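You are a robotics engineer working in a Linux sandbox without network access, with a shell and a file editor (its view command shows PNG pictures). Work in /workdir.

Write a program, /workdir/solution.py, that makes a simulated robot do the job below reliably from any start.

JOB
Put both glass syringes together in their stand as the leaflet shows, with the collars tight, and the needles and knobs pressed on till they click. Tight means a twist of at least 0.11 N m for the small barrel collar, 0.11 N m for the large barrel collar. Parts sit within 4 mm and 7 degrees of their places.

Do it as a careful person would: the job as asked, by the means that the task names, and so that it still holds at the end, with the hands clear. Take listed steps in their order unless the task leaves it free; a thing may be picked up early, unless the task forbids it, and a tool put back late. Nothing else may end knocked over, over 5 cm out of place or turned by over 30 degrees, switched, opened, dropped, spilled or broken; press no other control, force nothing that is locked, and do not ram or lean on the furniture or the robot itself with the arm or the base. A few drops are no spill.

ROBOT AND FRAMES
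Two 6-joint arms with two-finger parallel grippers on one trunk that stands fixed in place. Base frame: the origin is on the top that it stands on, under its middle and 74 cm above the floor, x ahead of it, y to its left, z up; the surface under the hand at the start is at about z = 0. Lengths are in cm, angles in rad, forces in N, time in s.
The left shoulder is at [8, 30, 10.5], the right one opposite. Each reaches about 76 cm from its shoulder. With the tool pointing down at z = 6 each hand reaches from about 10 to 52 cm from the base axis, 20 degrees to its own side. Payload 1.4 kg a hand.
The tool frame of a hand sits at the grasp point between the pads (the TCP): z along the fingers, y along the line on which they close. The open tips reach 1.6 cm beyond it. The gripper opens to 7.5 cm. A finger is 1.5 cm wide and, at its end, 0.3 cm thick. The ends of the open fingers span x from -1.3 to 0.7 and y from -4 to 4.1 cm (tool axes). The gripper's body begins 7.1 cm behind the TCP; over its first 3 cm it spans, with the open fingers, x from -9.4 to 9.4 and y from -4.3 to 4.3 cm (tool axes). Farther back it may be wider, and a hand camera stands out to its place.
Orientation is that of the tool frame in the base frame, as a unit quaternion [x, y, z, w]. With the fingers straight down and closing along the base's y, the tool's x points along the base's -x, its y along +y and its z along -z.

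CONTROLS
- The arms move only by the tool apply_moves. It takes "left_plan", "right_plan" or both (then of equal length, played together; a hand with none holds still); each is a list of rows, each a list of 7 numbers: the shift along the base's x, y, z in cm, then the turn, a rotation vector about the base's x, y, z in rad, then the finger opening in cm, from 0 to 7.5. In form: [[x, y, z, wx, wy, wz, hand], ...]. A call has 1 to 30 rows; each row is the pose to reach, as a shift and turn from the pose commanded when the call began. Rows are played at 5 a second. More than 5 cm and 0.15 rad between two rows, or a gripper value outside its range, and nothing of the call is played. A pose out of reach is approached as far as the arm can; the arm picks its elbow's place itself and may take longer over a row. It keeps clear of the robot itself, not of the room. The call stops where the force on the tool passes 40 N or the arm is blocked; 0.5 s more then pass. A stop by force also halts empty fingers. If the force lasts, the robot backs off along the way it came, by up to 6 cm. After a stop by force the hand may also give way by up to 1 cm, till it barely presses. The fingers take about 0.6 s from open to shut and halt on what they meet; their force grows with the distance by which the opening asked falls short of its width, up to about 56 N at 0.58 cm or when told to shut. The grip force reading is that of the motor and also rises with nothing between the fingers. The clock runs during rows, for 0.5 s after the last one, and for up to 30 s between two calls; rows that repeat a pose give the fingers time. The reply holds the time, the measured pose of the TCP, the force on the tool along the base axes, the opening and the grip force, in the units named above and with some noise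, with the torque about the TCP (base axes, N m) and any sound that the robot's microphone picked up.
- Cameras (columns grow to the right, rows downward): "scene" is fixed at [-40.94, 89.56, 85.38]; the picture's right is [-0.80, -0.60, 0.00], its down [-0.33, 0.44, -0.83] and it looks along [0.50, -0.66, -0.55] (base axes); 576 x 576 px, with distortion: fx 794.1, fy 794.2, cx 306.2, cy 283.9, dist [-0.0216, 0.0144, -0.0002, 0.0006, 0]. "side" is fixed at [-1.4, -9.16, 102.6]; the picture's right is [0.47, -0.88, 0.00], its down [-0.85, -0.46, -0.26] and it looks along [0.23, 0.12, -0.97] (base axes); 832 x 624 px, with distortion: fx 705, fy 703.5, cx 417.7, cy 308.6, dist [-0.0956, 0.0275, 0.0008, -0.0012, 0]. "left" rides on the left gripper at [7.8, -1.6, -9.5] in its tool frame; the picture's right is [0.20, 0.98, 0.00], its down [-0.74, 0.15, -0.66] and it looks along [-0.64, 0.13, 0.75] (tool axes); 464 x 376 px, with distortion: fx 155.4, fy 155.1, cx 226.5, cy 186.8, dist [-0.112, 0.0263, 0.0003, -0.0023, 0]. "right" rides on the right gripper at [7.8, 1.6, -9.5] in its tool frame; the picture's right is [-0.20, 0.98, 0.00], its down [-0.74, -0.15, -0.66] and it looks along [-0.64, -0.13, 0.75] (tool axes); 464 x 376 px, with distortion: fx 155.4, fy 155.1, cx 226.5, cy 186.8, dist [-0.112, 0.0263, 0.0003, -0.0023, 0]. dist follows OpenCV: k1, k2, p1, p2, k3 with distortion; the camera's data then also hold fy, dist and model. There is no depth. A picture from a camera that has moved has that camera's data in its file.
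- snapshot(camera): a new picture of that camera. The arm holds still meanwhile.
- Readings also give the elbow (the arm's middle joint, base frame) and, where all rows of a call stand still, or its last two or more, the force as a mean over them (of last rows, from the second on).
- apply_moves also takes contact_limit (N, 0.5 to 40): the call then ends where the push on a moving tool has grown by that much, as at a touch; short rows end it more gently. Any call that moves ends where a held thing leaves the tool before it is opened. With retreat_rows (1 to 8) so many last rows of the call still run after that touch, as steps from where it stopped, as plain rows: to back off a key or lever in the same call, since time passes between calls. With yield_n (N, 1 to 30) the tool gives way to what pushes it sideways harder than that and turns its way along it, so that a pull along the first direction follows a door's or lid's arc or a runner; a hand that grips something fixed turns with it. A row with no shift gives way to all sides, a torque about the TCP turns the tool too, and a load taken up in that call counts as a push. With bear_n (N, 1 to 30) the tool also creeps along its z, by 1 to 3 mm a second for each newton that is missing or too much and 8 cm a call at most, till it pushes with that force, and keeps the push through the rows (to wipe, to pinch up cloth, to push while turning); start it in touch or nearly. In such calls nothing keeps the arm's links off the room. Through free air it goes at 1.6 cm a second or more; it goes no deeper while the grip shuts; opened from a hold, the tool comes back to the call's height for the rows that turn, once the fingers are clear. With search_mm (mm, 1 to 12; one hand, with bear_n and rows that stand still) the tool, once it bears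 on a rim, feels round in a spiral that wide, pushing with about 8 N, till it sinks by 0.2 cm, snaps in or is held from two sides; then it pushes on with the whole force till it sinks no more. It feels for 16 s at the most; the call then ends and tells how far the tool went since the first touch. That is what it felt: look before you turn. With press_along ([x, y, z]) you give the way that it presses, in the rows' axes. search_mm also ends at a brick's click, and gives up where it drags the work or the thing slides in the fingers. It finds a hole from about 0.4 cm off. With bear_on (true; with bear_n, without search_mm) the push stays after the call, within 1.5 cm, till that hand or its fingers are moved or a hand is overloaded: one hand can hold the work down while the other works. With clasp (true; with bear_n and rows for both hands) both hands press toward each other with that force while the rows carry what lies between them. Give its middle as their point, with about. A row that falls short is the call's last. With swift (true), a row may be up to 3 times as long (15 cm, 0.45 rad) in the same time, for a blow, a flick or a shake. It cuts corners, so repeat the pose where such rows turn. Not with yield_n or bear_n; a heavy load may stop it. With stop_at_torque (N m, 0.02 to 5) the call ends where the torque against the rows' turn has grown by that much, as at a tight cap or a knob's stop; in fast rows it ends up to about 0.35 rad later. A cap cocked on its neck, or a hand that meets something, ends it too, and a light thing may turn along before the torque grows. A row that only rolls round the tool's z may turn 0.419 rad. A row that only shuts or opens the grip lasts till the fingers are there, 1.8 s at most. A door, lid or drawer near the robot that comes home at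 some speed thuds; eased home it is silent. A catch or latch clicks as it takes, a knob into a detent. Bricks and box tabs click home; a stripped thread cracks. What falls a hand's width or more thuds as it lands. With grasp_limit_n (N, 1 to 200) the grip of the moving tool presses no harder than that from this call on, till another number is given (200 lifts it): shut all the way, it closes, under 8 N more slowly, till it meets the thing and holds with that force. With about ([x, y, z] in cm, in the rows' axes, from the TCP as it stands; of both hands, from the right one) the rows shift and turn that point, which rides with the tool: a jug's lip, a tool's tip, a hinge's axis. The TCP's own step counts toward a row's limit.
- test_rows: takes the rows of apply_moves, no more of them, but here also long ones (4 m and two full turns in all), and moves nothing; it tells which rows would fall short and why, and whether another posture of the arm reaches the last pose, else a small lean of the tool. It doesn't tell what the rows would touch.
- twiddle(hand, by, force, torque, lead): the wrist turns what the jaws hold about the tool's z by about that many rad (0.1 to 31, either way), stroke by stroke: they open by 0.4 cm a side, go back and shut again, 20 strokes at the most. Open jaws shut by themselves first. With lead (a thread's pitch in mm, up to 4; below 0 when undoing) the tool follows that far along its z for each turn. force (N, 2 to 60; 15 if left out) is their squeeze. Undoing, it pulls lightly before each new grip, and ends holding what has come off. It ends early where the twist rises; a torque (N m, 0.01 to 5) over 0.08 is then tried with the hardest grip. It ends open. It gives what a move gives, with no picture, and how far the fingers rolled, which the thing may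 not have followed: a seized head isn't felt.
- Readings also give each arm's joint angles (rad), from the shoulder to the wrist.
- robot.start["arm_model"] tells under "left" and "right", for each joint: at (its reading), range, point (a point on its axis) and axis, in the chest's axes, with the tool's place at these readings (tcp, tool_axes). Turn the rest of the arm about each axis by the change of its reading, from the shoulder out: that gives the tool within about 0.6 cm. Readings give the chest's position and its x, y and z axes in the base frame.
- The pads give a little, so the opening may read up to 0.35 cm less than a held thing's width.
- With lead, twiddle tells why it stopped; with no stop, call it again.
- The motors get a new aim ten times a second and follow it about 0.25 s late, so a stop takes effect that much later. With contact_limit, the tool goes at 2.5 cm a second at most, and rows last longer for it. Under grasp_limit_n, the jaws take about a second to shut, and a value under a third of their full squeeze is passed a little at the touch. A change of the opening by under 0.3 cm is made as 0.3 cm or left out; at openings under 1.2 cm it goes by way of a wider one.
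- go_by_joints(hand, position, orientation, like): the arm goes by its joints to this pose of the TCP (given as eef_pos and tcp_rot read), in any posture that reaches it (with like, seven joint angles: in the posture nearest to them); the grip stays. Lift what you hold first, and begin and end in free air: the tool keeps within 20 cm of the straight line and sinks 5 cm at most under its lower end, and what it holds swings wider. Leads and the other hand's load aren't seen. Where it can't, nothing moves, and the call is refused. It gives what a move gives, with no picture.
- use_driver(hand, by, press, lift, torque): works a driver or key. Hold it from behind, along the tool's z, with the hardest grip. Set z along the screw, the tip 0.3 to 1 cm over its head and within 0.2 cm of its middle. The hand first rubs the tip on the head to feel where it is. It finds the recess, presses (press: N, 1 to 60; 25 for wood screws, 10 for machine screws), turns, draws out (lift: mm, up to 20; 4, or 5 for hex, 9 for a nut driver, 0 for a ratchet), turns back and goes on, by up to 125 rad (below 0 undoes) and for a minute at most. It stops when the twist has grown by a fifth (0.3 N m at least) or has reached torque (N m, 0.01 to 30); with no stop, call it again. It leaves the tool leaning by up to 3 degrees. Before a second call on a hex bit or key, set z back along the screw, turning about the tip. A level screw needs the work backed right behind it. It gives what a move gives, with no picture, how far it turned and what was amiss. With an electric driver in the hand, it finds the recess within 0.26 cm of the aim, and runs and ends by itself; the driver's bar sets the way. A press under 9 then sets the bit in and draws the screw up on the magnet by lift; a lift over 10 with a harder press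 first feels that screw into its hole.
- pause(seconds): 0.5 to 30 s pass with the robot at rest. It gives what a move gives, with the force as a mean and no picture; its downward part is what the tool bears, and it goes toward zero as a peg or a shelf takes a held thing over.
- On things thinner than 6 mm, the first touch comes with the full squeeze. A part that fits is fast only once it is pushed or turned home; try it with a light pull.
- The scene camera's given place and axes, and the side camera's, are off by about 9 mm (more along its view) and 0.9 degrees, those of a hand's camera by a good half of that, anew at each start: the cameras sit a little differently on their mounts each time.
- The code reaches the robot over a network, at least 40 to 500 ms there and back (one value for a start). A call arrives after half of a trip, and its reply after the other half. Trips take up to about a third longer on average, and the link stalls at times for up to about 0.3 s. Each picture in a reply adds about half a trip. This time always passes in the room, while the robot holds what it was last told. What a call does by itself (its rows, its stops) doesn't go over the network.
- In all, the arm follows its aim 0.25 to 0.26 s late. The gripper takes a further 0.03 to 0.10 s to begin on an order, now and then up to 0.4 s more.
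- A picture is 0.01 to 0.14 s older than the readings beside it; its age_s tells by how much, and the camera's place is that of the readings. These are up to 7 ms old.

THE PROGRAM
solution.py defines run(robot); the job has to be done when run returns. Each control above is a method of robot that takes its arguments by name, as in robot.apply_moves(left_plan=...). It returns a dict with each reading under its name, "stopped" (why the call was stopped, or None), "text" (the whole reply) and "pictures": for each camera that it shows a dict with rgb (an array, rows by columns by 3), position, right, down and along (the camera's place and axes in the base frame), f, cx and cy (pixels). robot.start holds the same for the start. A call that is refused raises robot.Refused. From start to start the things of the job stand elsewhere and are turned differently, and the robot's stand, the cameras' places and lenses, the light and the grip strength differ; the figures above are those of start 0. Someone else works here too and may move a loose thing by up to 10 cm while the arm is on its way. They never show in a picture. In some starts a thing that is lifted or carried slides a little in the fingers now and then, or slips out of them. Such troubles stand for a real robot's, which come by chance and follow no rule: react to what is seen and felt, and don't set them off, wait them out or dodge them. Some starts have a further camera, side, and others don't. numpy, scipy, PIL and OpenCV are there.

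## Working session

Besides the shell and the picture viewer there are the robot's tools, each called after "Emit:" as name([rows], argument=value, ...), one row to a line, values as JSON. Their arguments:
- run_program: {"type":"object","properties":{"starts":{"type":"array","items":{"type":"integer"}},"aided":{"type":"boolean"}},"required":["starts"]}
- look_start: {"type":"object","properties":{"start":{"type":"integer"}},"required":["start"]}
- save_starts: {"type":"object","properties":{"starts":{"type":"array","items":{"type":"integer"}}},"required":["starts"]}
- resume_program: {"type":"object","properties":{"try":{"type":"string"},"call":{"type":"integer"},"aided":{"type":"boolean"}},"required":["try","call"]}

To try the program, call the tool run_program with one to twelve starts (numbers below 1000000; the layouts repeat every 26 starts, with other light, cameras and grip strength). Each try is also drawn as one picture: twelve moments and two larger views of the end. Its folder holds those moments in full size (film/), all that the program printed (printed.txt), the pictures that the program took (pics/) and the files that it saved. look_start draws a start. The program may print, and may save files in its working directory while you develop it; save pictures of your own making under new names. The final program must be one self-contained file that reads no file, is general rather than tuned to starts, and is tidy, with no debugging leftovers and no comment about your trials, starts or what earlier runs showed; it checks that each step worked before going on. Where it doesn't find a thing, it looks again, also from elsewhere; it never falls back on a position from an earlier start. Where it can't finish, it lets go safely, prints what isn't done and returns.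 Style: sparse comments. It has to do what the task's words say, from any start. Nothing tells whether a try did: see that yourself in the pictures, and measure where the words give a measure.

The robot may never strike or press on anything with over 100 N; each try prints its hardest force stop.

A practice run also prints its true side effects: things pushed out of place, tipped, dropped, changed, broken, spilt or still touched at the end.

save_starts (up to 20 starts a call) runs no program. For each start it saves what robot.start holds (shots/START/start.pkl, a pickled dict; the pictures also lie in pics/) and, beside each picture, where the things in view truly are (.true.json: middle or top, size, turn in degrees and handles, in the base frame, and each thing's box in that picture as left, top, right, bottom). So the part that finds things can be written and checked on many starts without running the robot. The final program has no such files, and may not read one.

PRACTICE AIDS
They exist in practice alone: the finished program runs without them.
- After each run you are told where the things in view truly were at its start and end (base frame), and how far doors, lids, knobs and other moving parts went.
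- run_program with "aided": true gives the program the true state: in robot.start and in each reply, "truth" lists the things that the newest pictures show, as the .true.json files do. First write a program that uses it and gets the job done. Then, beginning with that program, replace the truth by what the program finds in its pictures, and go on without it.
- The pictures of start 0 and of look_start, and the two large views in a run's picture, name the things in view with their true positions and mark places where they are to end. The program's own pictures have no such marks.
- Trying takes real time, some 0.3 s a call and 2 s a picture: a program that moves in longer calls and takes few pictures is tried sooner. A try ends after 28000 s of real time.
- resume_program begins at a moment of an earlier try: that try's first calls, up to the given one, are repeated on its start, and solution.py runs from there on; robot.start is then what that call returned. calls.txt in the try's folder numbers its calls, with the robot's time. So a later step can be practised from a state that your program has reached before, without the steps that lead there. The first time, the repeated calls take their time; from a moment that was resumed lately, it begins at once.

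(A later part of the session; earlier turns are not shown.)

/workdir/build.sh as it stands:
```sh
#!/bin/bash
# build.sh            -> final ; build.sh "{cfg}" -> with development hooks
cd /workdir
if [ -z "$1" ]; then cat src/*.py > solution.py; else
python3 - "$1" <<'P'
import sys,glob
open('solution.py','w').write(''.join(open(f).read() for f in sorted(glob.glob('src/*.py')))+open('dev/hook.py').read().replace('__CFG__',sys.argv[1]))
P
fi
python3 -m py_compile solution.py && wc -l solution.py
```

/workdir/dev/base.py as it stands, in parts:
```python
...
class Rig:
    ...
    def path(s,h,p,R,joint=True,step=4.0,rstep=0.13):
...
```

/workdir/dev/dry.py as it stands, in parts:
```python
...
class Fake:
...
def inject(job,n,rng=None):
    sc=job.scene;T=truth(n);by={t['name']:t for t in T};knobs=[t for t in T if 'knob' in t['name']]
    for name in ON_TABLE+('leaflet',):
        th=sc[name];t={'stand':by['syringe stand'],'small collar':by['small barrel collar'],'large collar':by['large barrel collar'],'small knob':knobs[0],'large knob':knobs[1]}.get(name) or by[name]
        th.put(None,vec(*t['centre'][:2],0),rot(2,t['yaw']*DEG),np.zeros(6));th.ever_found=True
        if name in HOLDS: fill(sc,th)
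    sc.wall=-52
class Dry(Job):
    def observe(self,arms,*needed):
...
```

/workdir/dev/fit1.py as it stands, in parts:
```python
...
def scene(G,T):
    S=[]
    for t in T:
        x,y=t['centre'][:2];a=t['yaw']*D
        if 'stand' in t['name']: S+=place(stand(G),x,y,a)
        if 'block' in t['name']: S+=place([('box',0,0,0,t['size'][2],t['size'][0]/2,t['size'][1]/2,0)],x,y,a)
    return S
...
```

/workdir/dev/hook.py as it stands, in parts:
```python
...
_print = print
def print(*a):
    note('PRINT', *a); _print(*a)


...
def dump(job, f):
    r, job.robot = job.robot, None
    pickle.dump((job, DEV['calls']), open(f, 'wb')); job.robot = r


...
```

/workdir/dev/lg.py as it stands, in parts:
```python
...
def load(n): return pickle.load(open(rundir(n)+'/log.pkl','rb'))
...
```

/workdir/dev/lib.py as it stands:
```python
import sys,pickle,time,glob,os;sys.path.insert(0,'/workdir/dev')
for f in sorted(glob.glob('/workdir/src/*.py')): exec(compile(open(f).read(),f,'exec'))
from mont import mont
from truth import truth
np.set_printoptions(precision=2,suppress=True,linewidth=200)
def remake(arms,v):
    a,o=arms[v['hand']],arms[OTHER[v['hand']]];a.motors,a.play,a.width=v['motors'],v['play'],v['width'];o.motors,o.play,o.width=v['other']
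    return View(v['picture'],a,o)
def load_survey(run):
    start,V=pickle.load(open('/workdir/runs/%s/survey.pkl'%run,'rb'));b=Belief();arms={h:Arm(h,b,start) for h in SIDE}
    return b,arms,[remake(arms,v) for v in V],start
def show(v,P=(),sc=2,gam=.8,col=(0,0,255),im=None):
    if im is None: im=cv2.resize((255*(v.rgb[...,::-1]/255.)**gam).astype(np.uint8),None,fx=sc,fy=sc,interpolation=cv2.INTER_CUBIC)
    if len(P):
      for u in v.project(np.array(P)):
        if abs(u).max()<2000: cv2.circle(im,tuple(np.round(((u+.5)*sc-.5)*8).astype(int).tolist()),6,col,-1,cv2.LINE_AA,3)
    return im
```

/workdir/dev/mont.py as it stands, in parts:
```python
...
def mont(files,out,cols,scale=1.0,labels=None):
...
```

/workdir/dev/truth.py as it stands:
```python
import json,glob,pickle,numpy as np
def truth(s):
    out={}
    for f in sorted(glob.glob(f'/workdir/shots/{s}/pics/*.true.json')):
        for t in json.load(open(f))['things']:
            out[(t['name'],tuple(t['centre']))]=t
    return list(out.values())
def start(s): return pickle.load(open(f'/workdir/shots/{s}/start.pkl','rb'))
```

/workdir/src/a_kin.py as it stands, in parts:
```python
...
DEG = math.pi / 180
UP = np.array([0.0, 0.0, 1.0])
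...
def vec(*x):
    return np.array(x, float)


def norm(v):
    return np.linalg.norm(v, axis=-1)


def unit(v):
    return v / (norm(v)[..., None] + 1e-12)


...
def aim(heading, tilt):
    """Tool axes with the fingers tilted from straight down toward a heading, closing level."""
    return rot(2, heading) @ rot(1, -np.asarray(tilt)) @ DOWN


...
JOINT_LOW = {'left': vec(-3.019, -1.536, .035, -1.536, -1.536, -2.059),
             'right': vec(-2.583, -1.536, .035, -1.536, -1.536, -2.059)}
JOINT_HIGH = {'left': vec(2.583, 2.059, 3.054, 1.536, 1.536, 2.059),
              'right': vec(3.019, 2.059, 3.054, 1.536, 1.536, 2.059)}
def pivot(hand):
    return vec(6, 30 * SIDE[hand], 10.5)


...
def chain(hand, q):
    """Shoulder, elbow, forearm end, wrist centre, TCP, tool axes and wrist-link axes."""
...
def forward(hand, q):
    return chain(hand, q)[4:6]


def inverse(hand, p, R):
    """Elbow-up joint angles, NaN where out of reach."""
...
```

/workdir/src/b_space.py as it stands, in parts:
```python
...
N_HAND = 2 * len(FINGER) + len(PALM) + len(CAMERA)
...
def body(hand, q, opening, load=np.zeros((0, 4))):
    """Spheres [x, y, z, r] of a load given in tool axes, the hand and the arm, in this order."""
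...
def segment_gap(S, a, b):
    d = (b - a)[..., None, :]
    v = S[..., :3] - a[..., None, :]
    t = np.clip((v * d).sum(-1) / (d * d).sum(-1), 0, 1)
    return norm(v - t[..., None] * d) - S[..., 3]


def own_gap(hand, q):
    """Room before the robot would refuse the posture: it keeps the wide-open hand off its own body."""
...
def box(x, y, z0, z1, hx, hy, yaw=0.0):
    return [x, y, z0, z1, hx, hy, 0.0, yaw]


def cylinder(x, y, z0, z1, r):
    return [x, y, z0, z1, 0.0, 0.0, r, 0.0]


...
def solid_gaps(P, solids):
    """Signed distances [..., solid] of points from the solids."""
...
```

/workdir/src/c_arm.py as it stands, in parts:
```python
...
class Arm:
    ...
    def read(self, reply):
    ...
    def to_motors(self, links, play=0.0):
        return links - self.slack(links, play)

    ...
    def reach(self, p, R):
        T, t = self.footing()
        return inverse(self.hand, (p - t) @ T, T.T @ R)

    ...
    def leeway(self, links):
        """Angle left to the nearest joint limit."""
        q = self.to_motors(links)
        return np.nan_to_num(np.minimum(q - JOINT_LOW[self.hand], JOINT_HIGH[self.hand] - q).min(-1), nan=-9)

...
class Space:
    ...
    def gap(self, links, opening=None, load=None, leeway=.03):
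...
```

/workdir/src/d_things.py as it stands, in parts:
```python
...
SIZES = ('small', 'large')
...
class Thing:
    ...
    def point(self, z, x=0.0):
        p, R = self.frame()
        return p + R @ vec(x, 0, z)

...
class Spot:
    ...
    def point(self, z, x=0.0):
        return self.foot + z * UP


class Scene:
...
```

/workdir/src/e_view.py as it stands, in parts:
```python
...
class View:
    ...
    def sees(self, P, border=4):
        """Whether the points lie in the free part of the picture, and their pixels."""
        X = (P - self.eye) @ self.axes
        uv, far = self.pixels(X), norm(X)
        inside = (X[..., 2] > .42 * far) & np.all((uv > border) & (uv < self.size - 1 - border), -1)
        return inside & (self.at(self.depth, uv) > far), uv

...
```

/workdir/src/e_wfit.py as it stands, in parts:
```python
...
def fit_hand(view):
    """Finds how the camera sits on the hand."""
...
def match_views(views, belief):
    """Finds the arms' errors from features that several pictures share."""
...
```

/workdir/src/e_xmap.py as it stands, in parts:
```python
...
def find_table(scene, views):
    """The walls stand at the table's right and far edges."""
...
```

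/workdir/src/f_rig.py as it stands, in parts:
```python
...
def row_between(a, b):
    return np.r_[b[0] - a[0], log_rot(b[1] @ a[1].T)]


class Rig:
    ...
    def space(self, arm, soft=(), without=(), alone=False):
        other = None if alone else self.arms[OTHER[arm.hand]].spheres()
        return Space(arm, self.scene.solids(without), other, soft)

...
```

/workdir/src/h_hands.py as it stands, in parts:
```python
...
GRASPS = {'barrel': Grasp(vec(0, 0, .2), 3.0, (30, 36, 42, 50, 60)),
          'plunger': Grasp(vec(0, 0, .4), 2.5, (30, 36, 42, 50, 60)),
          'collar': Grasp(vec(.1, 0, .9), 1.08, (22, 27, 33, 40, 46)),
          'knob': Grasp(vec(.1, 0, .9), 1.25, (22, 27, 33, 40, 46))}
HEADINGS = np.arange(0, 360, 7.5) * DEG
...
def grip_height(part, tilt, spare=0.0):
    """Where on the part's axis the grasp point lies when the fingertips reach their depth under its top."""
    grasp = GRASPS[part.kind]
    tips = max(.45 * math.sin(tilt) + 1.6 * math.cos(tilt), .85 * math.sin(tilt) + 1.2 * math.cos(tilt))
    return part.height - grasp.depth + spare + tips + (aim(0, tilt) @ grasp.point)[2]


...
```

```bash
cd /workdir/dev && export OMP_NUM_THREADS=1 OPENBLAS_NUM_THREADS=1 && python3 - <<'P'
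s=open('dry.py').read()
s=s.replace("sc=job.scene;T=truth(n);by={t['name']:t for t in T};","sc=job.scene;T=truth(n);by={t['name']:t for t in T};by.setdefault('leaflet',dict(centre=[63,0],yaw=-90));")
s=s.replace("    sc.wall=-52\n","    sc.wall=min(-50,min(t['centre'][1] for t in T)-6)\n")
open('dry.py','w').write(s)
P
cat > kn1.py <<'P'
from dry import *
for n,xy in ((17,(15,-30)),(19,(6,-43)),(13,(15,-45)),(3,(16,-44))):
    r=Fake(n);job=r.job=Dry(r);inject(job,n)
    part=min((job.scene[s+' knob'] for s in SIZES),key=lambda t:norm(t.point(0)[:2]-xy));print(n,part.point(0))
    for arm in job.arms.values():
        for tilt in (-30,-20,-10,0,10,22,33,46,55,65):
            t=tilt*DEG;R=aim(HEADINGS,t);h=grip_height(part,abs(t));p=part.point(0)+(h+vec(0,5))[:,None,None]*UP-R@GRASPS['knob'].point
            links=arm.reach(p,np.broadcast_to(R,p.shape+(3,)));ok=arm.leeway(links).min(0)>.03
            if not ok.any(): continue
            L=np.nan_to_num(links);own=own_gap(arm.hand,arm.to_motors(L)).min(0);gap=job.space(arm,['table'],[part.name],alone=True).gap(links,4.4).min(0)
            i=np.argmax(np.where(ok,gap,-99));print('  ',arm.hand,tilt,'n',ok.sum(),'best heading %.0f gap %.2f own %.2f'%(HEADINGS[i]/DEG,gap[i],own[i]),(links[0,i]/DEG).round())
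P
python3 kn1.py
```

```text
17 [ 15.  -30.3   0. ]
   left 46 n 12 best heading 240 gap -1.27 own 0.06 [-75.  58.  51.  35. -30. -35.]
   left 55 n 15 best heading 225 gap -1.22 own 1.58 [-72.  63.  43.  41. -47. -49.]
   left 65 n 17 best heading 218 gap -3.62 own 1.93 [-69.  68.  38.  42. -60. -55.]
   right -30 n 38 best heading 322 gap 1.06 own 1.58 [-23.   6. 137.  65.   7. -13.]
   right -20 n 38 best heading 322 gap 1.13 own 1.26 [-21.  -5. 142.  62.   6. -16.]
   right -10 n 39 best heading 322 gap 0.06 own 0.73 [-18. -17. 147.  60.   3. -19.]
   right 0 n 38 best heading 322 gap -1.83 own -0.21 [-14. -30. 151.  59.  -0. -24.]
   right 10 n 33 best heading 338 gap -3.25 own -0.92 [ -5. -43. 154.  59.  -3. -18.]
   right 22 n 27 best heading 338 gap -5.85 own -2.22 [  5. -60. 158.  62. -10. -26.]
   right 33 n 18 best heading 330 gap -7.49 own -3.05 [ 33. -66. 160.  70. -29. -59.]
19 [  5.6 -42.8   0. ]
   left 65 n 3 best heading 278 gap -6.50 own -2.55 [-92.  73.  37.   6.   9.   4.]
   right -30 n 36 best heading 195 gap -5.70 own -2.15 [-128.    5.  139.   62.   17.  -33.]
   right -20 n 43 best heading 195 gap -5.78 own -2.19 [-124.   -6.  142.   59.   13.  -40.]
   right -10 n 39 best heading 202 gap -5.70 own -1.91 [-115.  -14.  144.   57.    7.  -42.]
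   right 0 n 36 best heading 202 gap -5.32 own -1.96 [-107.  -23.  147.   56.   -0.  -50.]
   right 10 n 32 best heading 218 gap -4.34 own -1.29 [-96. -31. 150.  54.  -7. -46.]
   right 22 n 28 best heading 248 gap -2.02 own -0.31 [-87. -46. 156.  50.  -9. -24.]
   right 33 n 23 best heading 248 gap -2.53 own -0.56 [-76. -60. 161.  51. -19. -31.]
   right 46 n 15 best heading 248 gap -4.01 own -1.31 [-51. -71. 166.  59. -39. -52.]
   right 55 n 5 best heading 232 gap -5.59 own -2.10 [ -27.  -37.  163.   69.  -54. -108.]
13 [ 15.4 -44.6   0. ]
   right -30 n 42 best heading 15 gap 1.06 own 3.78 [-28.  12. 130.  61. -20.  39.]
   right -20 n 39 best heading 30 gap 2.62 own 2.96 [-27.  -3. 139.  55. -17.  56.]
   right -10 n 37 best heading 30 gap 2.21 own 2.90 [-34. -10. 141.  53.  -9.  64.]
   right 0 n 34 best heading 38 gap 0.37 own 1.74 [-42. -17. 143.  53.  -0.  80.]
   right 10 n 32 best heading 45 gap -2.28 own 1.09 [-53. -18. 143.  57.  10.  98.]
   right 22 n 28 best heading 270 gap -0.65 own 1.21 [-52. -29. 150.  41. -13. -36.]
   right 33 n 25 best heading 248 gap 0.13 own 1.14 [-39. -28. 151.  47. -32. -71.]
   right 46 n 21 best heading 225 gap 0.94 own 2.02 [ -26.   -7.  142.   63.  -43. -116.]
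   right 55 n 16 best heading 240 gap -1.22 own 1.70 [ -16.   -9.  149.   60.  -53. -113.]
   right 65 n 7 best heading 255 gap -3.62 own 0.90 [  -5.  -11.  157.   55.  -63. -113.]
3 [ 15.9 -44.4   0. ]
   right -30 n 42 best heading 0 gap 1.06 own 5.27 [-33.  17. 123.  66. -16.  29.]
   right -20 n 39 best heading 0 gap 2.62 own 5.30 [-36.   8. 128.  60. -11.  34.]
   right -10 n 37 best heading 0 gap 3.29 own 5.30 [-40.  -1. 133.  56.  -6.  39.]
   right 0 n 34 best heading 0 gap 3.85 own 5.00 [-45. -10. 138.  52.  -0.  45.]
   right 10 n 32 best heading 0 gap 3.81 own 4.06 [-52. -18. 143.  49.   8.  51.]
   right 22 n 28 best heading 7 gap 3.13 own 2.26 [-63. -23. 146.  49.  21.  69.]
   right 33 n 26 best heading 210 gap 3.25 own 2.48 [ -38.   -9.  139.   64.  -30. -116.]
   right 46 n 21 best heading 232 gap 0.74 own 2.15 [ -24.  -11.  145.   60.  -44. -109.]
   right 55 n 16 best heading 262 gap -1.22 own 0.67 [-13. -33. 161.  43. -55. -80.]
   right 65 n 7 best heading 255 gap -3.62 own 1.38 [  -4.   -9.  155.   56.  -63. -115.]
```

```bash
cd /workdir && ls shots/19/pics runs/017_start45 | head -30; cat dev/mont.py; python3 - <<'P'
import json,glob,cv2,numpy as np
ims=[]
for f in sorted(glob.glob('shots/19/pics/*.true.json')):
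    T=json.load(open(f))['things']
    for t in T:
        if 'knob' in t['name'] and t['centre'][0]<10:
            print(f,t)
            im=cv2.imread(f.replace('.true.json','.png'));b=t['box'];cx,cy=int((b[0]+b[2])/2),int((b[1]+b[3])/2)
            im=cv2.copyMakeBorder(im,90,90,90,90,cv2.BORDER_CONSTANT);ims.append(cv2.resize(im[cy:cy+180,cx:cx+180],None,fx=3.5,fy=3.5,interpolation=cv2.INTER_CUBIC))
cv2.imwrite('v/k19.png',np.hstack(ims))
P
```

```text
runs/017_start45:
calls.txt
film
film.png
pics
printed.txt
solution.py
survey.pkl

shots/19/pics:
000_left.json
000_left.png
000_left.true.json
000_right.json
000_right.png
000_right.true.json
000_scene.json
000_scene.png
000_scene.true.json
000_side.json
000_side.png
000_side.true.json
import cv2,sys,numpy as np,os
def mont(files,out,cols,scale=1.0,labels=None):
    ims=[]
    for i,f in enumerate(files):
        im=cv2.imread(f) if isinstance(f,str) else f
        if im is None: continue
        im=cv2.resize(im,None,fx=scale,fy=scale,interpolation=cv2.INTER_AREA if scale<1 else cv2.INTER_CUBIC)
        if labels: cv2.putText(im,str(labels[i]),(4,18),0,0.6,(0,255,255),2)
        ims.append(im)
    h=max(i.shape[0] for i in ims);w=max(i.shape[1] for i in ims)
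    rows=(len(ims)+cols-1)//cols
    o=np.zeros((rows*h,cols*w,3),np.uint8)
    for k,im in enumerate(ims):
        o[k//cols*h:k//cols*h+im.shape[0],k%cols*w:k%cols*w+im.shape[1]]=im
    cv2.imwrite(out,o)
shots/19/pics/000_left.true.json {'name': 'thumb knob', 'centre': [5.6, -42.8, 0.8], 'size': [2.4, 2.4, 1.6], 'yaw': -155.0, 'tilt': 0, 'foot_top_z': [0.0, 1.6]}Traceback (most recent call last):
  File "<stdin>", line 8, in <module>
KeyError: 'box'
```

View /workdir/v/k19.png

```text
The path /workdir/v/k19.png does not exist. Please provide a valid path.
```

```bash
cd /workdir && python3 - <<'P'
import json,cv2,numpy as np
ims=[]
for c in ('scene','side'):
    im=cv2.imread(f'shots/19/pics/000_{c}.png');d=json.load(open(f'shots/19/pics/000_{c}.json'))
    X=np.array([5.6,-42.8,.8])-d['position'];u=np.array([X@d['right'],X@d['down']])/(X@d['along'])*d['f']+[d['cx'],d['cy']];print(c,u,im.shape)
    cx,cy=u.astype(int);im=cv2.copyMakeBorder(im,200,200,200,200,cv2.BORDER_CONSTANT);ims.append(cv2.resize(im[cy+100:cy+300,cx+100:cx+300],None,fx=3,fy=3,interpolation=cv2.INTER_CUBIC))
cv2.imwrite('v/k19.png',np.hstack(ims))
P
grep -i "knob" runs/017_start45/printed.txt | head -5; python3 - <<'P'
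import sys;sys.path.insert(0,'/workdir/dev')
from lib import *
b,arms,V,start=load_survey('017_start45')
print([ (t['name'],t['centre']) for t in start.get('truth',[]) if 'knob' in t['name']])
P=vec(5.6,-42.8,.8);ims=[]
for v in V:
    s,uv=v.sees(P[None])
    if s[0]:
        cx,cy=uv[0].astype(int);im=cv2.copyMakeBorder(v.rgb[...,::-1],60,60,60,60,cv2.BORDER_CONSTANT);ims.append(cv2.resize(im[cy:cy+120,cx:cx+120][::-1,::-1],None,fx=4,fy=4,interpolation=cv2.INTER_CUBIC))
print(len(ims));mont(ims[:3],'/workdir/v/k45.png',3)
P
```

```text
scene [528.78407546 288.50069108] (576, 576, 3)
side [482.77986199 146.68389794] (624, 832, 3)
[('thumb knob', [5.6, -42.8, 0.8]), ('thumb knob', [24.8, -36.7, 0.8])]
0Traceback (most recent call last):
  File "<stdin>", line 10, in <module>
  File "/workdir/dev/mont.py", line 10, in mont
    h=max(i.shape[0] for i in ims);w=max(i.shape[1] for i in ims)
ValueError: max() iterable argument is empty
```

View /workdir/v/k19.png

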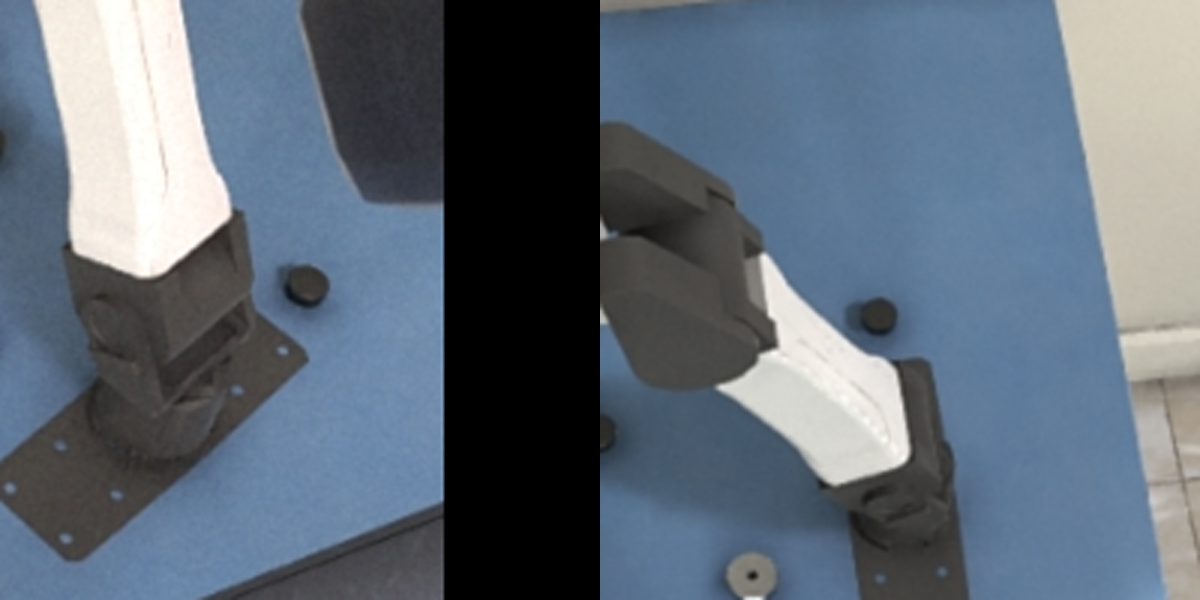

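```bash
cd /workdir && cat dev/sc1.py dev/sc2.py dev/sc5.py | head -90
```

```text
import sys; sys.path.insert(0,'/workdir/dev')
from xp import *
import re
def run(robot):
    guard(900);g=Rig(robot);out=[];rng=np.random.default_rng(int(abs(robot.start['left_eef_pos'][0])*1000))
    for i in range(20000):
        if len(out)>=420: break
        h=['left','right'][i%2];a=-SG[h]*rng.uniform(-.3,1.9);th=rng.choice([rng.uniform(10,45),rng.uniform(10,90)]);off=rng.uniform(-80,80)*(rng.random()<.8);z=rng.choice([rng.uniform(1,12),rng.uniform(12,28)])
        R=ori(a+off*D,th*D);P=[]
        for r in np.arange(38,8,-1.):
            p=V(6+r*math.cos(a),30*SG[h]+r*math.sin(a),z);q=ik(h,p,R)
            if margin(h,q)>.02 and (not P or abs(q-P[-1][2]).max()<.3): P.append((p,R,q))
            elif P: break
        if len(P)<4 or selfclear(h,P[-1][2],4)>4: continue
        op=float(rng.choice([0,4,7.5]))
        try: x=robot.test_rows(**{h+'_plan':g.rows(h,[k[:2] for k in P],op)})
        except robot.Refused as e: print(e);continue
        out.append((h,[k[2] for k in P],op,x['text']))
    pickle.dump((out,{h:g.q(h) for h in SG}),open('sc.pkl','wb'));print(len(out))
import sys; sys.path.insert(0,'/workdir/dev')
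from xp import *
import re,collections
data=[];why=collections.Counter()
for st in(4,5):
    out,q0=pickle.load(open('runs/016_start%d/sc.pkl'%st,'rb'))
    for h,Q,op,t in out:
        m=re.search(r'short: row ([\d, ]+) \(row (\d+): ([^;]*);',t)
        if not m: data.append((h,Q,op,None));why['ok']+=1;continue
        why[m[3]]+=1;rows=[int(x) for x in m[1].split(',')]
        if 'body' in m[3] and rows[0]>1: data.append((h,Q,op,rows[0]-1))
print(why)
pickle.dump(data,open('v/sc.pkl','wb'))
rows=[]
for h,Q,op,k in data:
    if k is None: continue
    q=(Q[k]+Q[k-1])/2;p2,p3,p4,W,p,R,B=chain(h,q);S=spheres(h,q,op);b=np.array([6,30*SG[h],0]);A=Rz(q[0])
    Hs=S[:-12];loc=(Hs[:,:3]-b)@A
    d=np.hypot(loc[:,0],loc[:,1])-Hs[:,3];i=d.argmin()
    U=S[-6:];du=(np.linalg.norm(Hs[:,None,:3]-U[:,:3],axis=2)-Hs[:,3:]-U[:,3]);
    dm=(np.hypot(S[:,0]+1,S[:,1])-S[:,3]).min()
    rows.append((selfclear(h,q,op),d[i],loc[i,2],du.min(),dm,*(q/D),*((W-b)@A)[[0,2]],*((p4-b)@A)[[0,2]]))
rows=np.array(rows);np.set_printoptions(precision=1,linewidth=200);rows=rows[np.argsort(rows[:,0])]
print(len(rows));print(rows[::max(1,len(rows)//45)])
ok=[min(selfclear(h,q,op) for q in Q[:k]) for h,Q,op,k in data];print(np.percentile(ok,[0,5,25,50,75]))
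import sys; sys.path.insert(0,'/workdir/dev')
from lib import *
from scipy.optimize import minimize
data=pickle.load(open('v/sc.pkl','rb'))
X=[]
for h,Q,op,k in data:
    m=np.array([-1,1,1,1,-1,-1]) if h=='right' else np.ones(6)
    for q in Q[:k][-3:]: X.append((*(q*m),op,0))
    if k is not None: X.append((*(Q[k]*m),op,1))
j=[0.346, -0.764, 0.0, 2.384, 0.939, 1.646, 0.051]
X.append((-j[0],j[1],j[3],j[4],j[5]-math.pi/2,j[6],1.9,1))
X=np.array(X); q,op,no=X[:,:6],X[:,6],X[:,7]>0
S=np.array([body('left',a,7.5) for a,b in zip(q,op)])
low=(S[...,2]-S[...,3]).min(1)
sh,el,fo,wr,p,R,link=chain('left',q)
foot=vec(6,30,0)
groups=dict(fing=slice(0,2*len(FINGER)),palm=slice(2*len(FINGER),2*len(FINGER)+20),wrist=slice(2*len(FINGER)+20,2*len(FINGER)+23),cam=slice(N_HAND-5,N_HAND-4),brk=slice(N_HAND-4,N_HAND),j5=slice(N_HAND,N_HAND+2),j4=slice(N_HAND+2,N_HAND+4))
F={}
for k,s in groups.items():
    F[k+'-up']=segment_gap(S[:,s],sh,el).min(1)
    F[k+'-foot']=segment_gap(S[:,s],foot,foot+7*UP).min(1)
    F[k+'-mast']=segment_gap(S[:,s],vec(0,0,8),vec(-22,0,60)).min(1)
    F[k+'-mfoot']=segment_gap(S[:,s],vec(0,0,0),vec(0,0,7)).min(1)
    F[k+'-sh']=(norm(S[:,s,:3]-sh[:,None])-S[:,s,3]).min(1)
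F['elbow']=(3.1-q[:,2])*20
names=list(F);F=np.array([F[k] for k in names]).T
use=low>.2
F,n=F[use],no[use]
print(len(F),n.sum())
th=F[~n].min(0)
def loss(t,s):
    g=-s*np.log(np.exp(-(F-t)/s).sum(1))
    return np.logaddexp(0,np.where(n,g,-g)/.4).sum()
for s in(.6,.3,.15): th=minimize(loss,th,args=(s,),method='L-BFGS-B').x
g=(F-th).min(1);a=(F-th).argmin(1)
for i,k in enumerate(names):
    c=(a==i)&n
    if c.sum(): print(k,'%.1f'%th[i],c.sum(),np.percentile(g[c],[10,50,90,100]), 'ok',np.percentile(g[(a==i)&~n],[0,5,20]) if ((a==i)&~n).any() else '')
print(np.percentile(g[n],[10,50,75,90,95,99,100]),np.percentile(g[~n],[0,1,5,10,25]),g[-1],names[a[-1]])
for i in np.argsort(-g*n)[:14]: print('%.1f'%g[i],names[a[i]],(q[use][i]/DEG).round(),op[use][i],p[use][i].round(),low[use][i].round(1))
```

```bash
cd /workdir && cat > dev/x_knob.py <<'P'
import re
def probe(job):
    robot=job.robot.r;out=[]
    K=[t['centre'] for t in robot.start['truth'] if 'knob' in t['name']];foot=vec(*min(K,key=lambda c:c[0])[:2],0);part=job.scene['small knob'];arm=job.arms['right'];_print(foot)
    origin=forward('right',arm.motors)
    for tilt in (-30,-20,-10,0,10,20,30,40,50):
        t=tilt*DEG;R=aim(HEADINGS[::2],t);p=foot+grip_height(part,abs(t))*UP-R@GRASPS['knob'].point;q=inverse('right',p,R);line=''
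        for i in range(len(R)):
            if not np.all((q[i]>JOINT_LOW['right']+.03)&(q[i]<JOINT_HIGH['right']-.03)): line+=' ';continue
            out_=unit((p[i]-pivot('right'))*[1,1,0]);far=q[i]+vec(0,.45,-.9,.2,0,0)
            Q=np.vstack([np.linspace(arm.motors,far,10)[1:],np.linspace(far,inverse('right',p[i]+5*UP,R[i]),8)[1:],inverse('right',p[i]+vec(3,1.5,0)[:,None]*UP,np.array([R[i]]*3))])
            if not np.isfinite(Q).all(): line+='n';continue
            rows=[[*map(float,row_between(origin,pose)),4.4] for pose in zip(*forward('right',Q))]
            try: text=robot.test_rows(right_plan=rows)['text']
            except robot.Refused as e: text=str(e);line+='r';continue
            m=re.search(r'short: row ([\d, ]+) \(row (\d+): ([^;]*);',text)
            line+='O' if not m else ('b' if 'body' in m[3] else 'x');out.append((tilt,i*15,Q,text))
        _print('%4d |%s|'%(tilt,line))
    pickle.dump(out,open('kn.pkl','wb'))
P
./build.sh "dict(do='exec(open(\"/workdir/dev/x_knob.py\").read(),globals());probe(job)')"
```

```text
2209 solution.py
```

Emit:
run_program(starts=[19,17], aided=true)

```text
start 19: the program ran to its end; ended at 17 s after 136 calls; force stops 0; side effects: none; picture: runs/028_start19/film.png
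truly, at the start (base frame, cm): syringe stand middle [23.0, -6.7, 5.9], turned -66.0 degrees; small syringe barrel middle [37.9, 8.9, 4.1], turned -89.0 degrees; small syringe plunger middle [31.1, -30.5, 5.2], turned -78.0 degrees; large syringe barrel middle [38.0, -1.1, 4.7], turned -89.0 degrees; large syringe plunger middle [33.1, -40.3, 5.8], turned -78.0 degrees; capped syringe needle middle [27.0, 20.0, 3.8], turned -86.0 degrees; small barrel collar middle [31.6, -21.9, 0.7], turned -88.0 degrees; thumb knob middle [5.6, -42.8, 0.8], turned -155.0 degrees; capped syringe needle middle [27.5, 14.0, 3.8], turned -86.0 degrees; large barrel collar middle [16.2, -25.7, 0.7], turned -107.0 degrees; thumb knob middle [24.8, -36.7, 0.8], turned 120.0 degrees; plunger block middle [32.1, -35.4, 0.8], turned -78.0 degrees; needle block middle [27.3, 17.0, 2.2], turned -86.0 degrees; barrel block middle [37.9, 3.9, 1.7], turned -89.0 degrees; leaflet middle [56.2, 0.8, 13.3], turned -84.0 degrees
truly, at the end (base frame, cm): syringe stand middle [23.0, -6.7, 5.9], turned -66.0 degrees; small syringe barrel middle [37.9, 8.9, 4.1], turned -89.0 degrees; small syringe plunger middle [31.1, -30.5, 5.2], turned -78.0 degrees; large syringe barrel middle [38.0, -1.1, 4.7], turned -89.0 degrees; large syringe plunger middle [33.1, -40.3, 5.8], turned -78.0 degrees; capped syringe needle middle [27.0, 20.0, 3.8], turned -86.0 degrees; small barrel collar middle [31.6, -21.9, 0.7], turned -88.0 degrees; thumb knob middle [5.6, -42.8, 0.8], turned -155.0 degrees; capped syringe needle middle [27.5, 14.0, 3.8], turned -86.0 degrees; large barrel collar middle [16.2, -25.7, 0.7], turned -107.0 degrees; thumb knob middle [24.8, -36.7, 0.8], turned 120.0 degrees; plunger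 block middle [32.1, -35.4, 0.8], turned -78.0 degrees; needle block middle [27.3, 17.0, 2.2], turned -86.0 degrees; barrel block middle [37.9, 3.9, 1.7], turned -89.0 degrees; leaflet middle [56.2, 0.8, 13.3], turned -84.0 degrees
[  5.6 -42.8   0. ]
 -30 |bbbbbx     xbbbbOOOObbbb|
 -20 |bbbbb   xxxxbbbbOOOObbbb|
 -10 |bbbb     xxxbbbbOObbbbbb|
   0 |bbb      xxxxbbbObbbbbbb|
  10 |bb        xxxbbbbbbbbbbb|
  20 |bb         xxbbbbbbbbbbb|
  30 |b           xbbbbbbbbbbb|
  40 |             bbbbbbbbbb |
  50 |               bbb b b  |
done 0 [] calls 0 real 26

start 17: the program ran to its end; ended at 35 s after 134 calls; force stops 0; side effects: none; picture: runs/028_start17/film.png
truly, at the start (base frame, cm): syringe stand middle [37.6, -1.4, 5.9], turned -54.0 degrees; small syringe barrel middle [45.8, 25.1, 4.1], turned -82.0 degrees; small syringe plunger middle [37.6, -19.3, 5.2], turned -67.0 degrees; large syringe barrel middle [47.1, 15.2, 4.7], turned -82.0 degrees; large syringe plunger middle [41.4, -28.5, 5.8], turned -67.0 degrees; capped syringe needle middle [20.3, 15.7, 3.8], turned -111.0 degrees; small barrel collar middle [25.2, -22.6, 0.7], turned -86.0 degrees; thumb knob middle [15.0, -30.3, 0.8], turned -48.0 degrees; capped syringe needle middle [18.1, 10.1, 3.8], turned -111.0 degrees; large barrel collar middle [17.2, -20.9, 0.7], turned -76.0 degrees; thumb knob middle [17.7, -5.9, 0.8], turned -47.0 degrees; plunger block middle [39.5, -23.9, 0.8], turned -67.0 degrees; barrel block middle [46.4, 20.1, 1.7], turned -82.0 degrees; needle block middle [19.2, 12.9, 2.2], turned -111.0 degrees; leaflet middle [62.3, -0.3, 13.3], turned -93.0 degrees
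truly, at the end (base frame, cm): syringe stand middle [37.6, -1.4, 5.9], turned -54.0 degrees; small syringe barrel middle [45.8, 25.1, 4.1], turned -82.0 degrees; small syringe plunger middle [37.6, -19.3, 5.2], turned -67.0 degrees; large syringe barrel middle [47.1, 15.2, 4.7], turned -82.0 degrees; large syringe plunger middle [41.4, -28.5, 5.8], turned -67.0 degrees; capped syringe needle middle [20.3, 15.7, 3.8], turned -111.0 degrees; small barrel collar middle [25.2, -22.6, 0.7], turned -86.0 degrees; thumb knob middle [15.0, -30.3, 0.8], turned -48.0 degrees; capped syringe needle middle [18.1, 10.1, 3.8], turned -111.0 degrees; large barrel collar middle [17.2, -20.9, 0.7], turned -76.0 degrees; thumb knob middle [17.7, -5.9, 0.8], turned -47.0 degrees; plunger block middle [39.5, -23.9, 0.8], turned -67.0 degrees; barrel block middle [46.4, 20.1, 1.7], turned -82.0 degrees; needle block middle [19.2, 12.9, 2.2], turned -111.0 degrees; leaflet middle [62.3, -0.3, 13.3], turned -93.0 degrees
[ 15.  -30.3   0. ]
 -30 |bbbbbbbbbbbx xbbbbbbOOOO|
 -20 |bbbbbbbbbbx  xxbbbbbbOOb|
 -10 |bbbbbbbbbbx  xxbbbbbbOOb|
   0 |bbbbbbbbbb     bbbbbbbbb|
  10 |bbbbbbbbb       bbbbbbbb|
  20 |bbbbbbb          bbbbbbb|
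  30 |bbbbbb             bbbbb|
  40 | bxx                 xxb|
  50 |                        |
done 0 [] calls 0 real 31
```

```bash
cd /workdir && cat > dev/sc7.py <<'P'
import sys,re; sys.path.insert(0,'/workdir/dev')
from lib import *
from scipy.optimize import minimize
X=[];m=np.array([-1,1,1,1,-1,-1])
for h,Q,op,k in pickle.load(open('v/sc.pkl','rb')):
    s=m if h=='right' else 1
    for q in Q[:k][-3:]: X.append((*(q*s),0,0))
    if k is not None: X.append((*(Q[k]*s),1,0))
j=[0.346, -0.764, 0.0, 2.384, 0.939, 1.646, 0.051];X.append((-j[0],j[1],j[3],j[4],j[5]-math.pi/2,j[6],1,0))
for st in (17,19):
    for tilt,hd,Q,text in pickle.load(open('runs/028_start%d/kn.pkl'%st,'rb')):
        mm=re.search(r'short: row ([\d, ]+) \(row (\d+): ([^;]*);',text);k=int(mm[1].split(',')[0])-1 if mm else len(Q)
        for q in Q[max(k-3,9):k]: X.append((*(q*m),0,st))
        if mm and 'body' in mm[3] and int(mm[2])==k+1: X.append((*(Q[k]*m),1,st))
X=np.array(X);q,no=X[:,:6],X[:,6]>0
S=body('left',q,7.5);low=(S[...,2]-S[...,3]).min(1);use=(low>.2)|(X[:,7]>0);X,q,no,S=X[use],q[use],no[use],S[use]
g=own_gap('left',q)
for st in (0,17,19):
    k=X[:,7]==st;print(st,k.sum(),'refused',np.percentile(g[k&no],[0,10,50,90,95,100]),'ok',np.percentile(g[k&~no],[0,1,5,10,25]))
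sh,el=chain('left',q)[:2];H=S[:,:N_HAND]
up=segment_gap(H,sh,el).min(-1);sho=(norm(H[...,:3]-sh[:,None])-H[...,3]).min(-1);mast=segment_gap(S,vec(0,0,8),vec(-22,0,60)).min(-1)
def parts(t):
    F=np.array([cylinder(0,0,-1,10,4.4),box(6.4,30,-1,t[2],t[3],t[4]),box(6.4,30,-1,t[5],t[6],t[7]),cylinder(6,30,-1,t[8],t[9])])
    return np.c_[up-t[0],sho-t[1],(solid_gaps(H[...,:3],F)-H[...,3:]).min(1),mast-2.7]
def loss(t,s):
    g=-s*np.log(np.exp(-parts(t).astype(float)/s).sum(1));return np.logaddexp(0,np.where(no,g,-g)/.3).sum()
for t in (vec(3.3,4.5,1.5,3.6,10.9,4,3.6,7,11,4),vec(3.3,4.5,3,3.6,10,6,3.6,6,11,4)):
  t=minimize(loss,t,args=(.2,),method='Powell',options=dict(maxfev=700)).x;P=parts(t);g=P.min(1);print(t,loss(t,.2))
  for st in (0,17,19):
    k=X[:,7]==st;print(st,'refused',np.percentile(g[k&no],[0,10,50,90,95,100]),'ok',np.percentile(g[k&~no],[0,1,5,10,25]),np.bincount(P[k&no].argmin(1)))
P
timeout 550 python3 dev/sc7.py
```

```text
0 2512 refused [-2.38 -1.12 -0.46  0.2   0.33  1.02] ok [-1.77 -1.   -0.34 -0.1   0.4 ]
17 480 refused [-2.44 -2.   -0.94 -0.29 -0.22  0.41] ok [-0.43 -0.31  0.07  0.47  1.44]
19 457 refused [-2.34 -1.59 -0.04  0.38  0.38  0.41] ok [-0.56 -0.36  0.17  0.32  1.27]
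[ 2.97  4.33  5.18  1.93 10.72  5.6   3.23  9.65 11.23  4.7 ] 806.3089719631107
0 refused [-2.38 -0.97 -0.3   0.37  0.52  1.19] ok [-1.77 -0.94 -0.23  0.05  0.58] [ 34 370  26  19  36   9  20]
17 refused [-2.27 -1.78 -0.76 -0.08 -0.02  0.58] ok [-0.15 -0.09  0.33  0.69  1.62] [26 85  0  0  0  2  1]
19 refused [-2.17 -1.36 -0.25  0.08  0.22  0.42] ok [-0.39 -0.19  0.52  0.86  1.67] [ 5 41  0  3 57]
[ 2.97  4.33  5.55  2.07 10.57  5.51  3.23  9.56 11.23  4.7 ] 807.2610960492093
0 refused [-2.38 -0.97 -0.3   0.38  0.52  1.19] ok [-1.77 -0.94 -0.22  0.06  0.58] [ 33 370  26  25  31   9  20]
17 refused [-2.27 -1.78 -0.76 -0.08 -0.02  0.58] ok [-0.16 -0.09  0.33  0.69  1.62] [26 85  0  0  0  2  1]
19 refused [-2.17 -1.36 -0.21  0.1   0.16  0.32] ok [-0.4  -0.2   0.48  0.85  1.54] [ 5 39  0 46 16]
```

```bash
cd /workdir && cat > /tmp/w.py <<'P'
import sys;sys.path.insert(0,'/workdir/dev')
from lib import *
for run in sorted(glob.glob('/workdir/runs/017_*')):
    b,arms,V,start=load_survey(run.split('/')[-1]);n=int(run.split('start')[1])%26
    for v in V: fit_hand(v)
    match_views(V,b)
    sc=Scene(b,-42);find_table(sc,V);T=truth(n)
    c=np.mean([t['centre'] for t in T if 'block' in t['name'] or 'stand' in t['name']],0)
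    print(n,'wall %.1f left %.1f back %.1f'%(sc.wall,sc.left,sc.back),[t['centre'][:2] for t in T if t['name']=='leaflet'],c[:2],min(t['centre'][1] for t in T),start['pictures']['scene']['position'])
P
python3 /tmp/w.py
```

```text
0 wall -50.2 left 63.8 back 66.0 [[56.1, -2.0]] [25.9  15.07] -27.3 [-30.95  92.07  89.88]
2 wall -70.8 left 45.8 back 68.8 [] [29.85 -9.7 ] -44.0 [-6.   33.63 92.46]
3 wall -78.8 left 35.2 back 67.8 [[62.1, -14.0]] [ 33.4  -16.75] -54.7 [-12.78  47.9   74.99]
6 wall -41.8 left 63.8 back 66.2 [[56.7, 18.7]] [33.45 19.85] -25.3 [ 7.74 88.16 41.15]
10 wall -41.8 left 63.8 back 71.5 [] [40.6 22.4] -21.5 [60.52 57.59 89.71]
19 wall -65.0 left 50.2 back 66.0 [[56.2, 0.8]] [30.08 -5.3 ] -42.8 [-8.75 -2.14 62.  ]
20 wall -70.8 left 46.2 back 70.2 [] [31.68 -9.53] -54.5 [-16.2   49.15  77.34]
22 wall -42.5 left 63.8 back 70.0 [[62.0, 23.4]] [36.28 23.78] -16.8 [-20.49  65.45  68.37]
```

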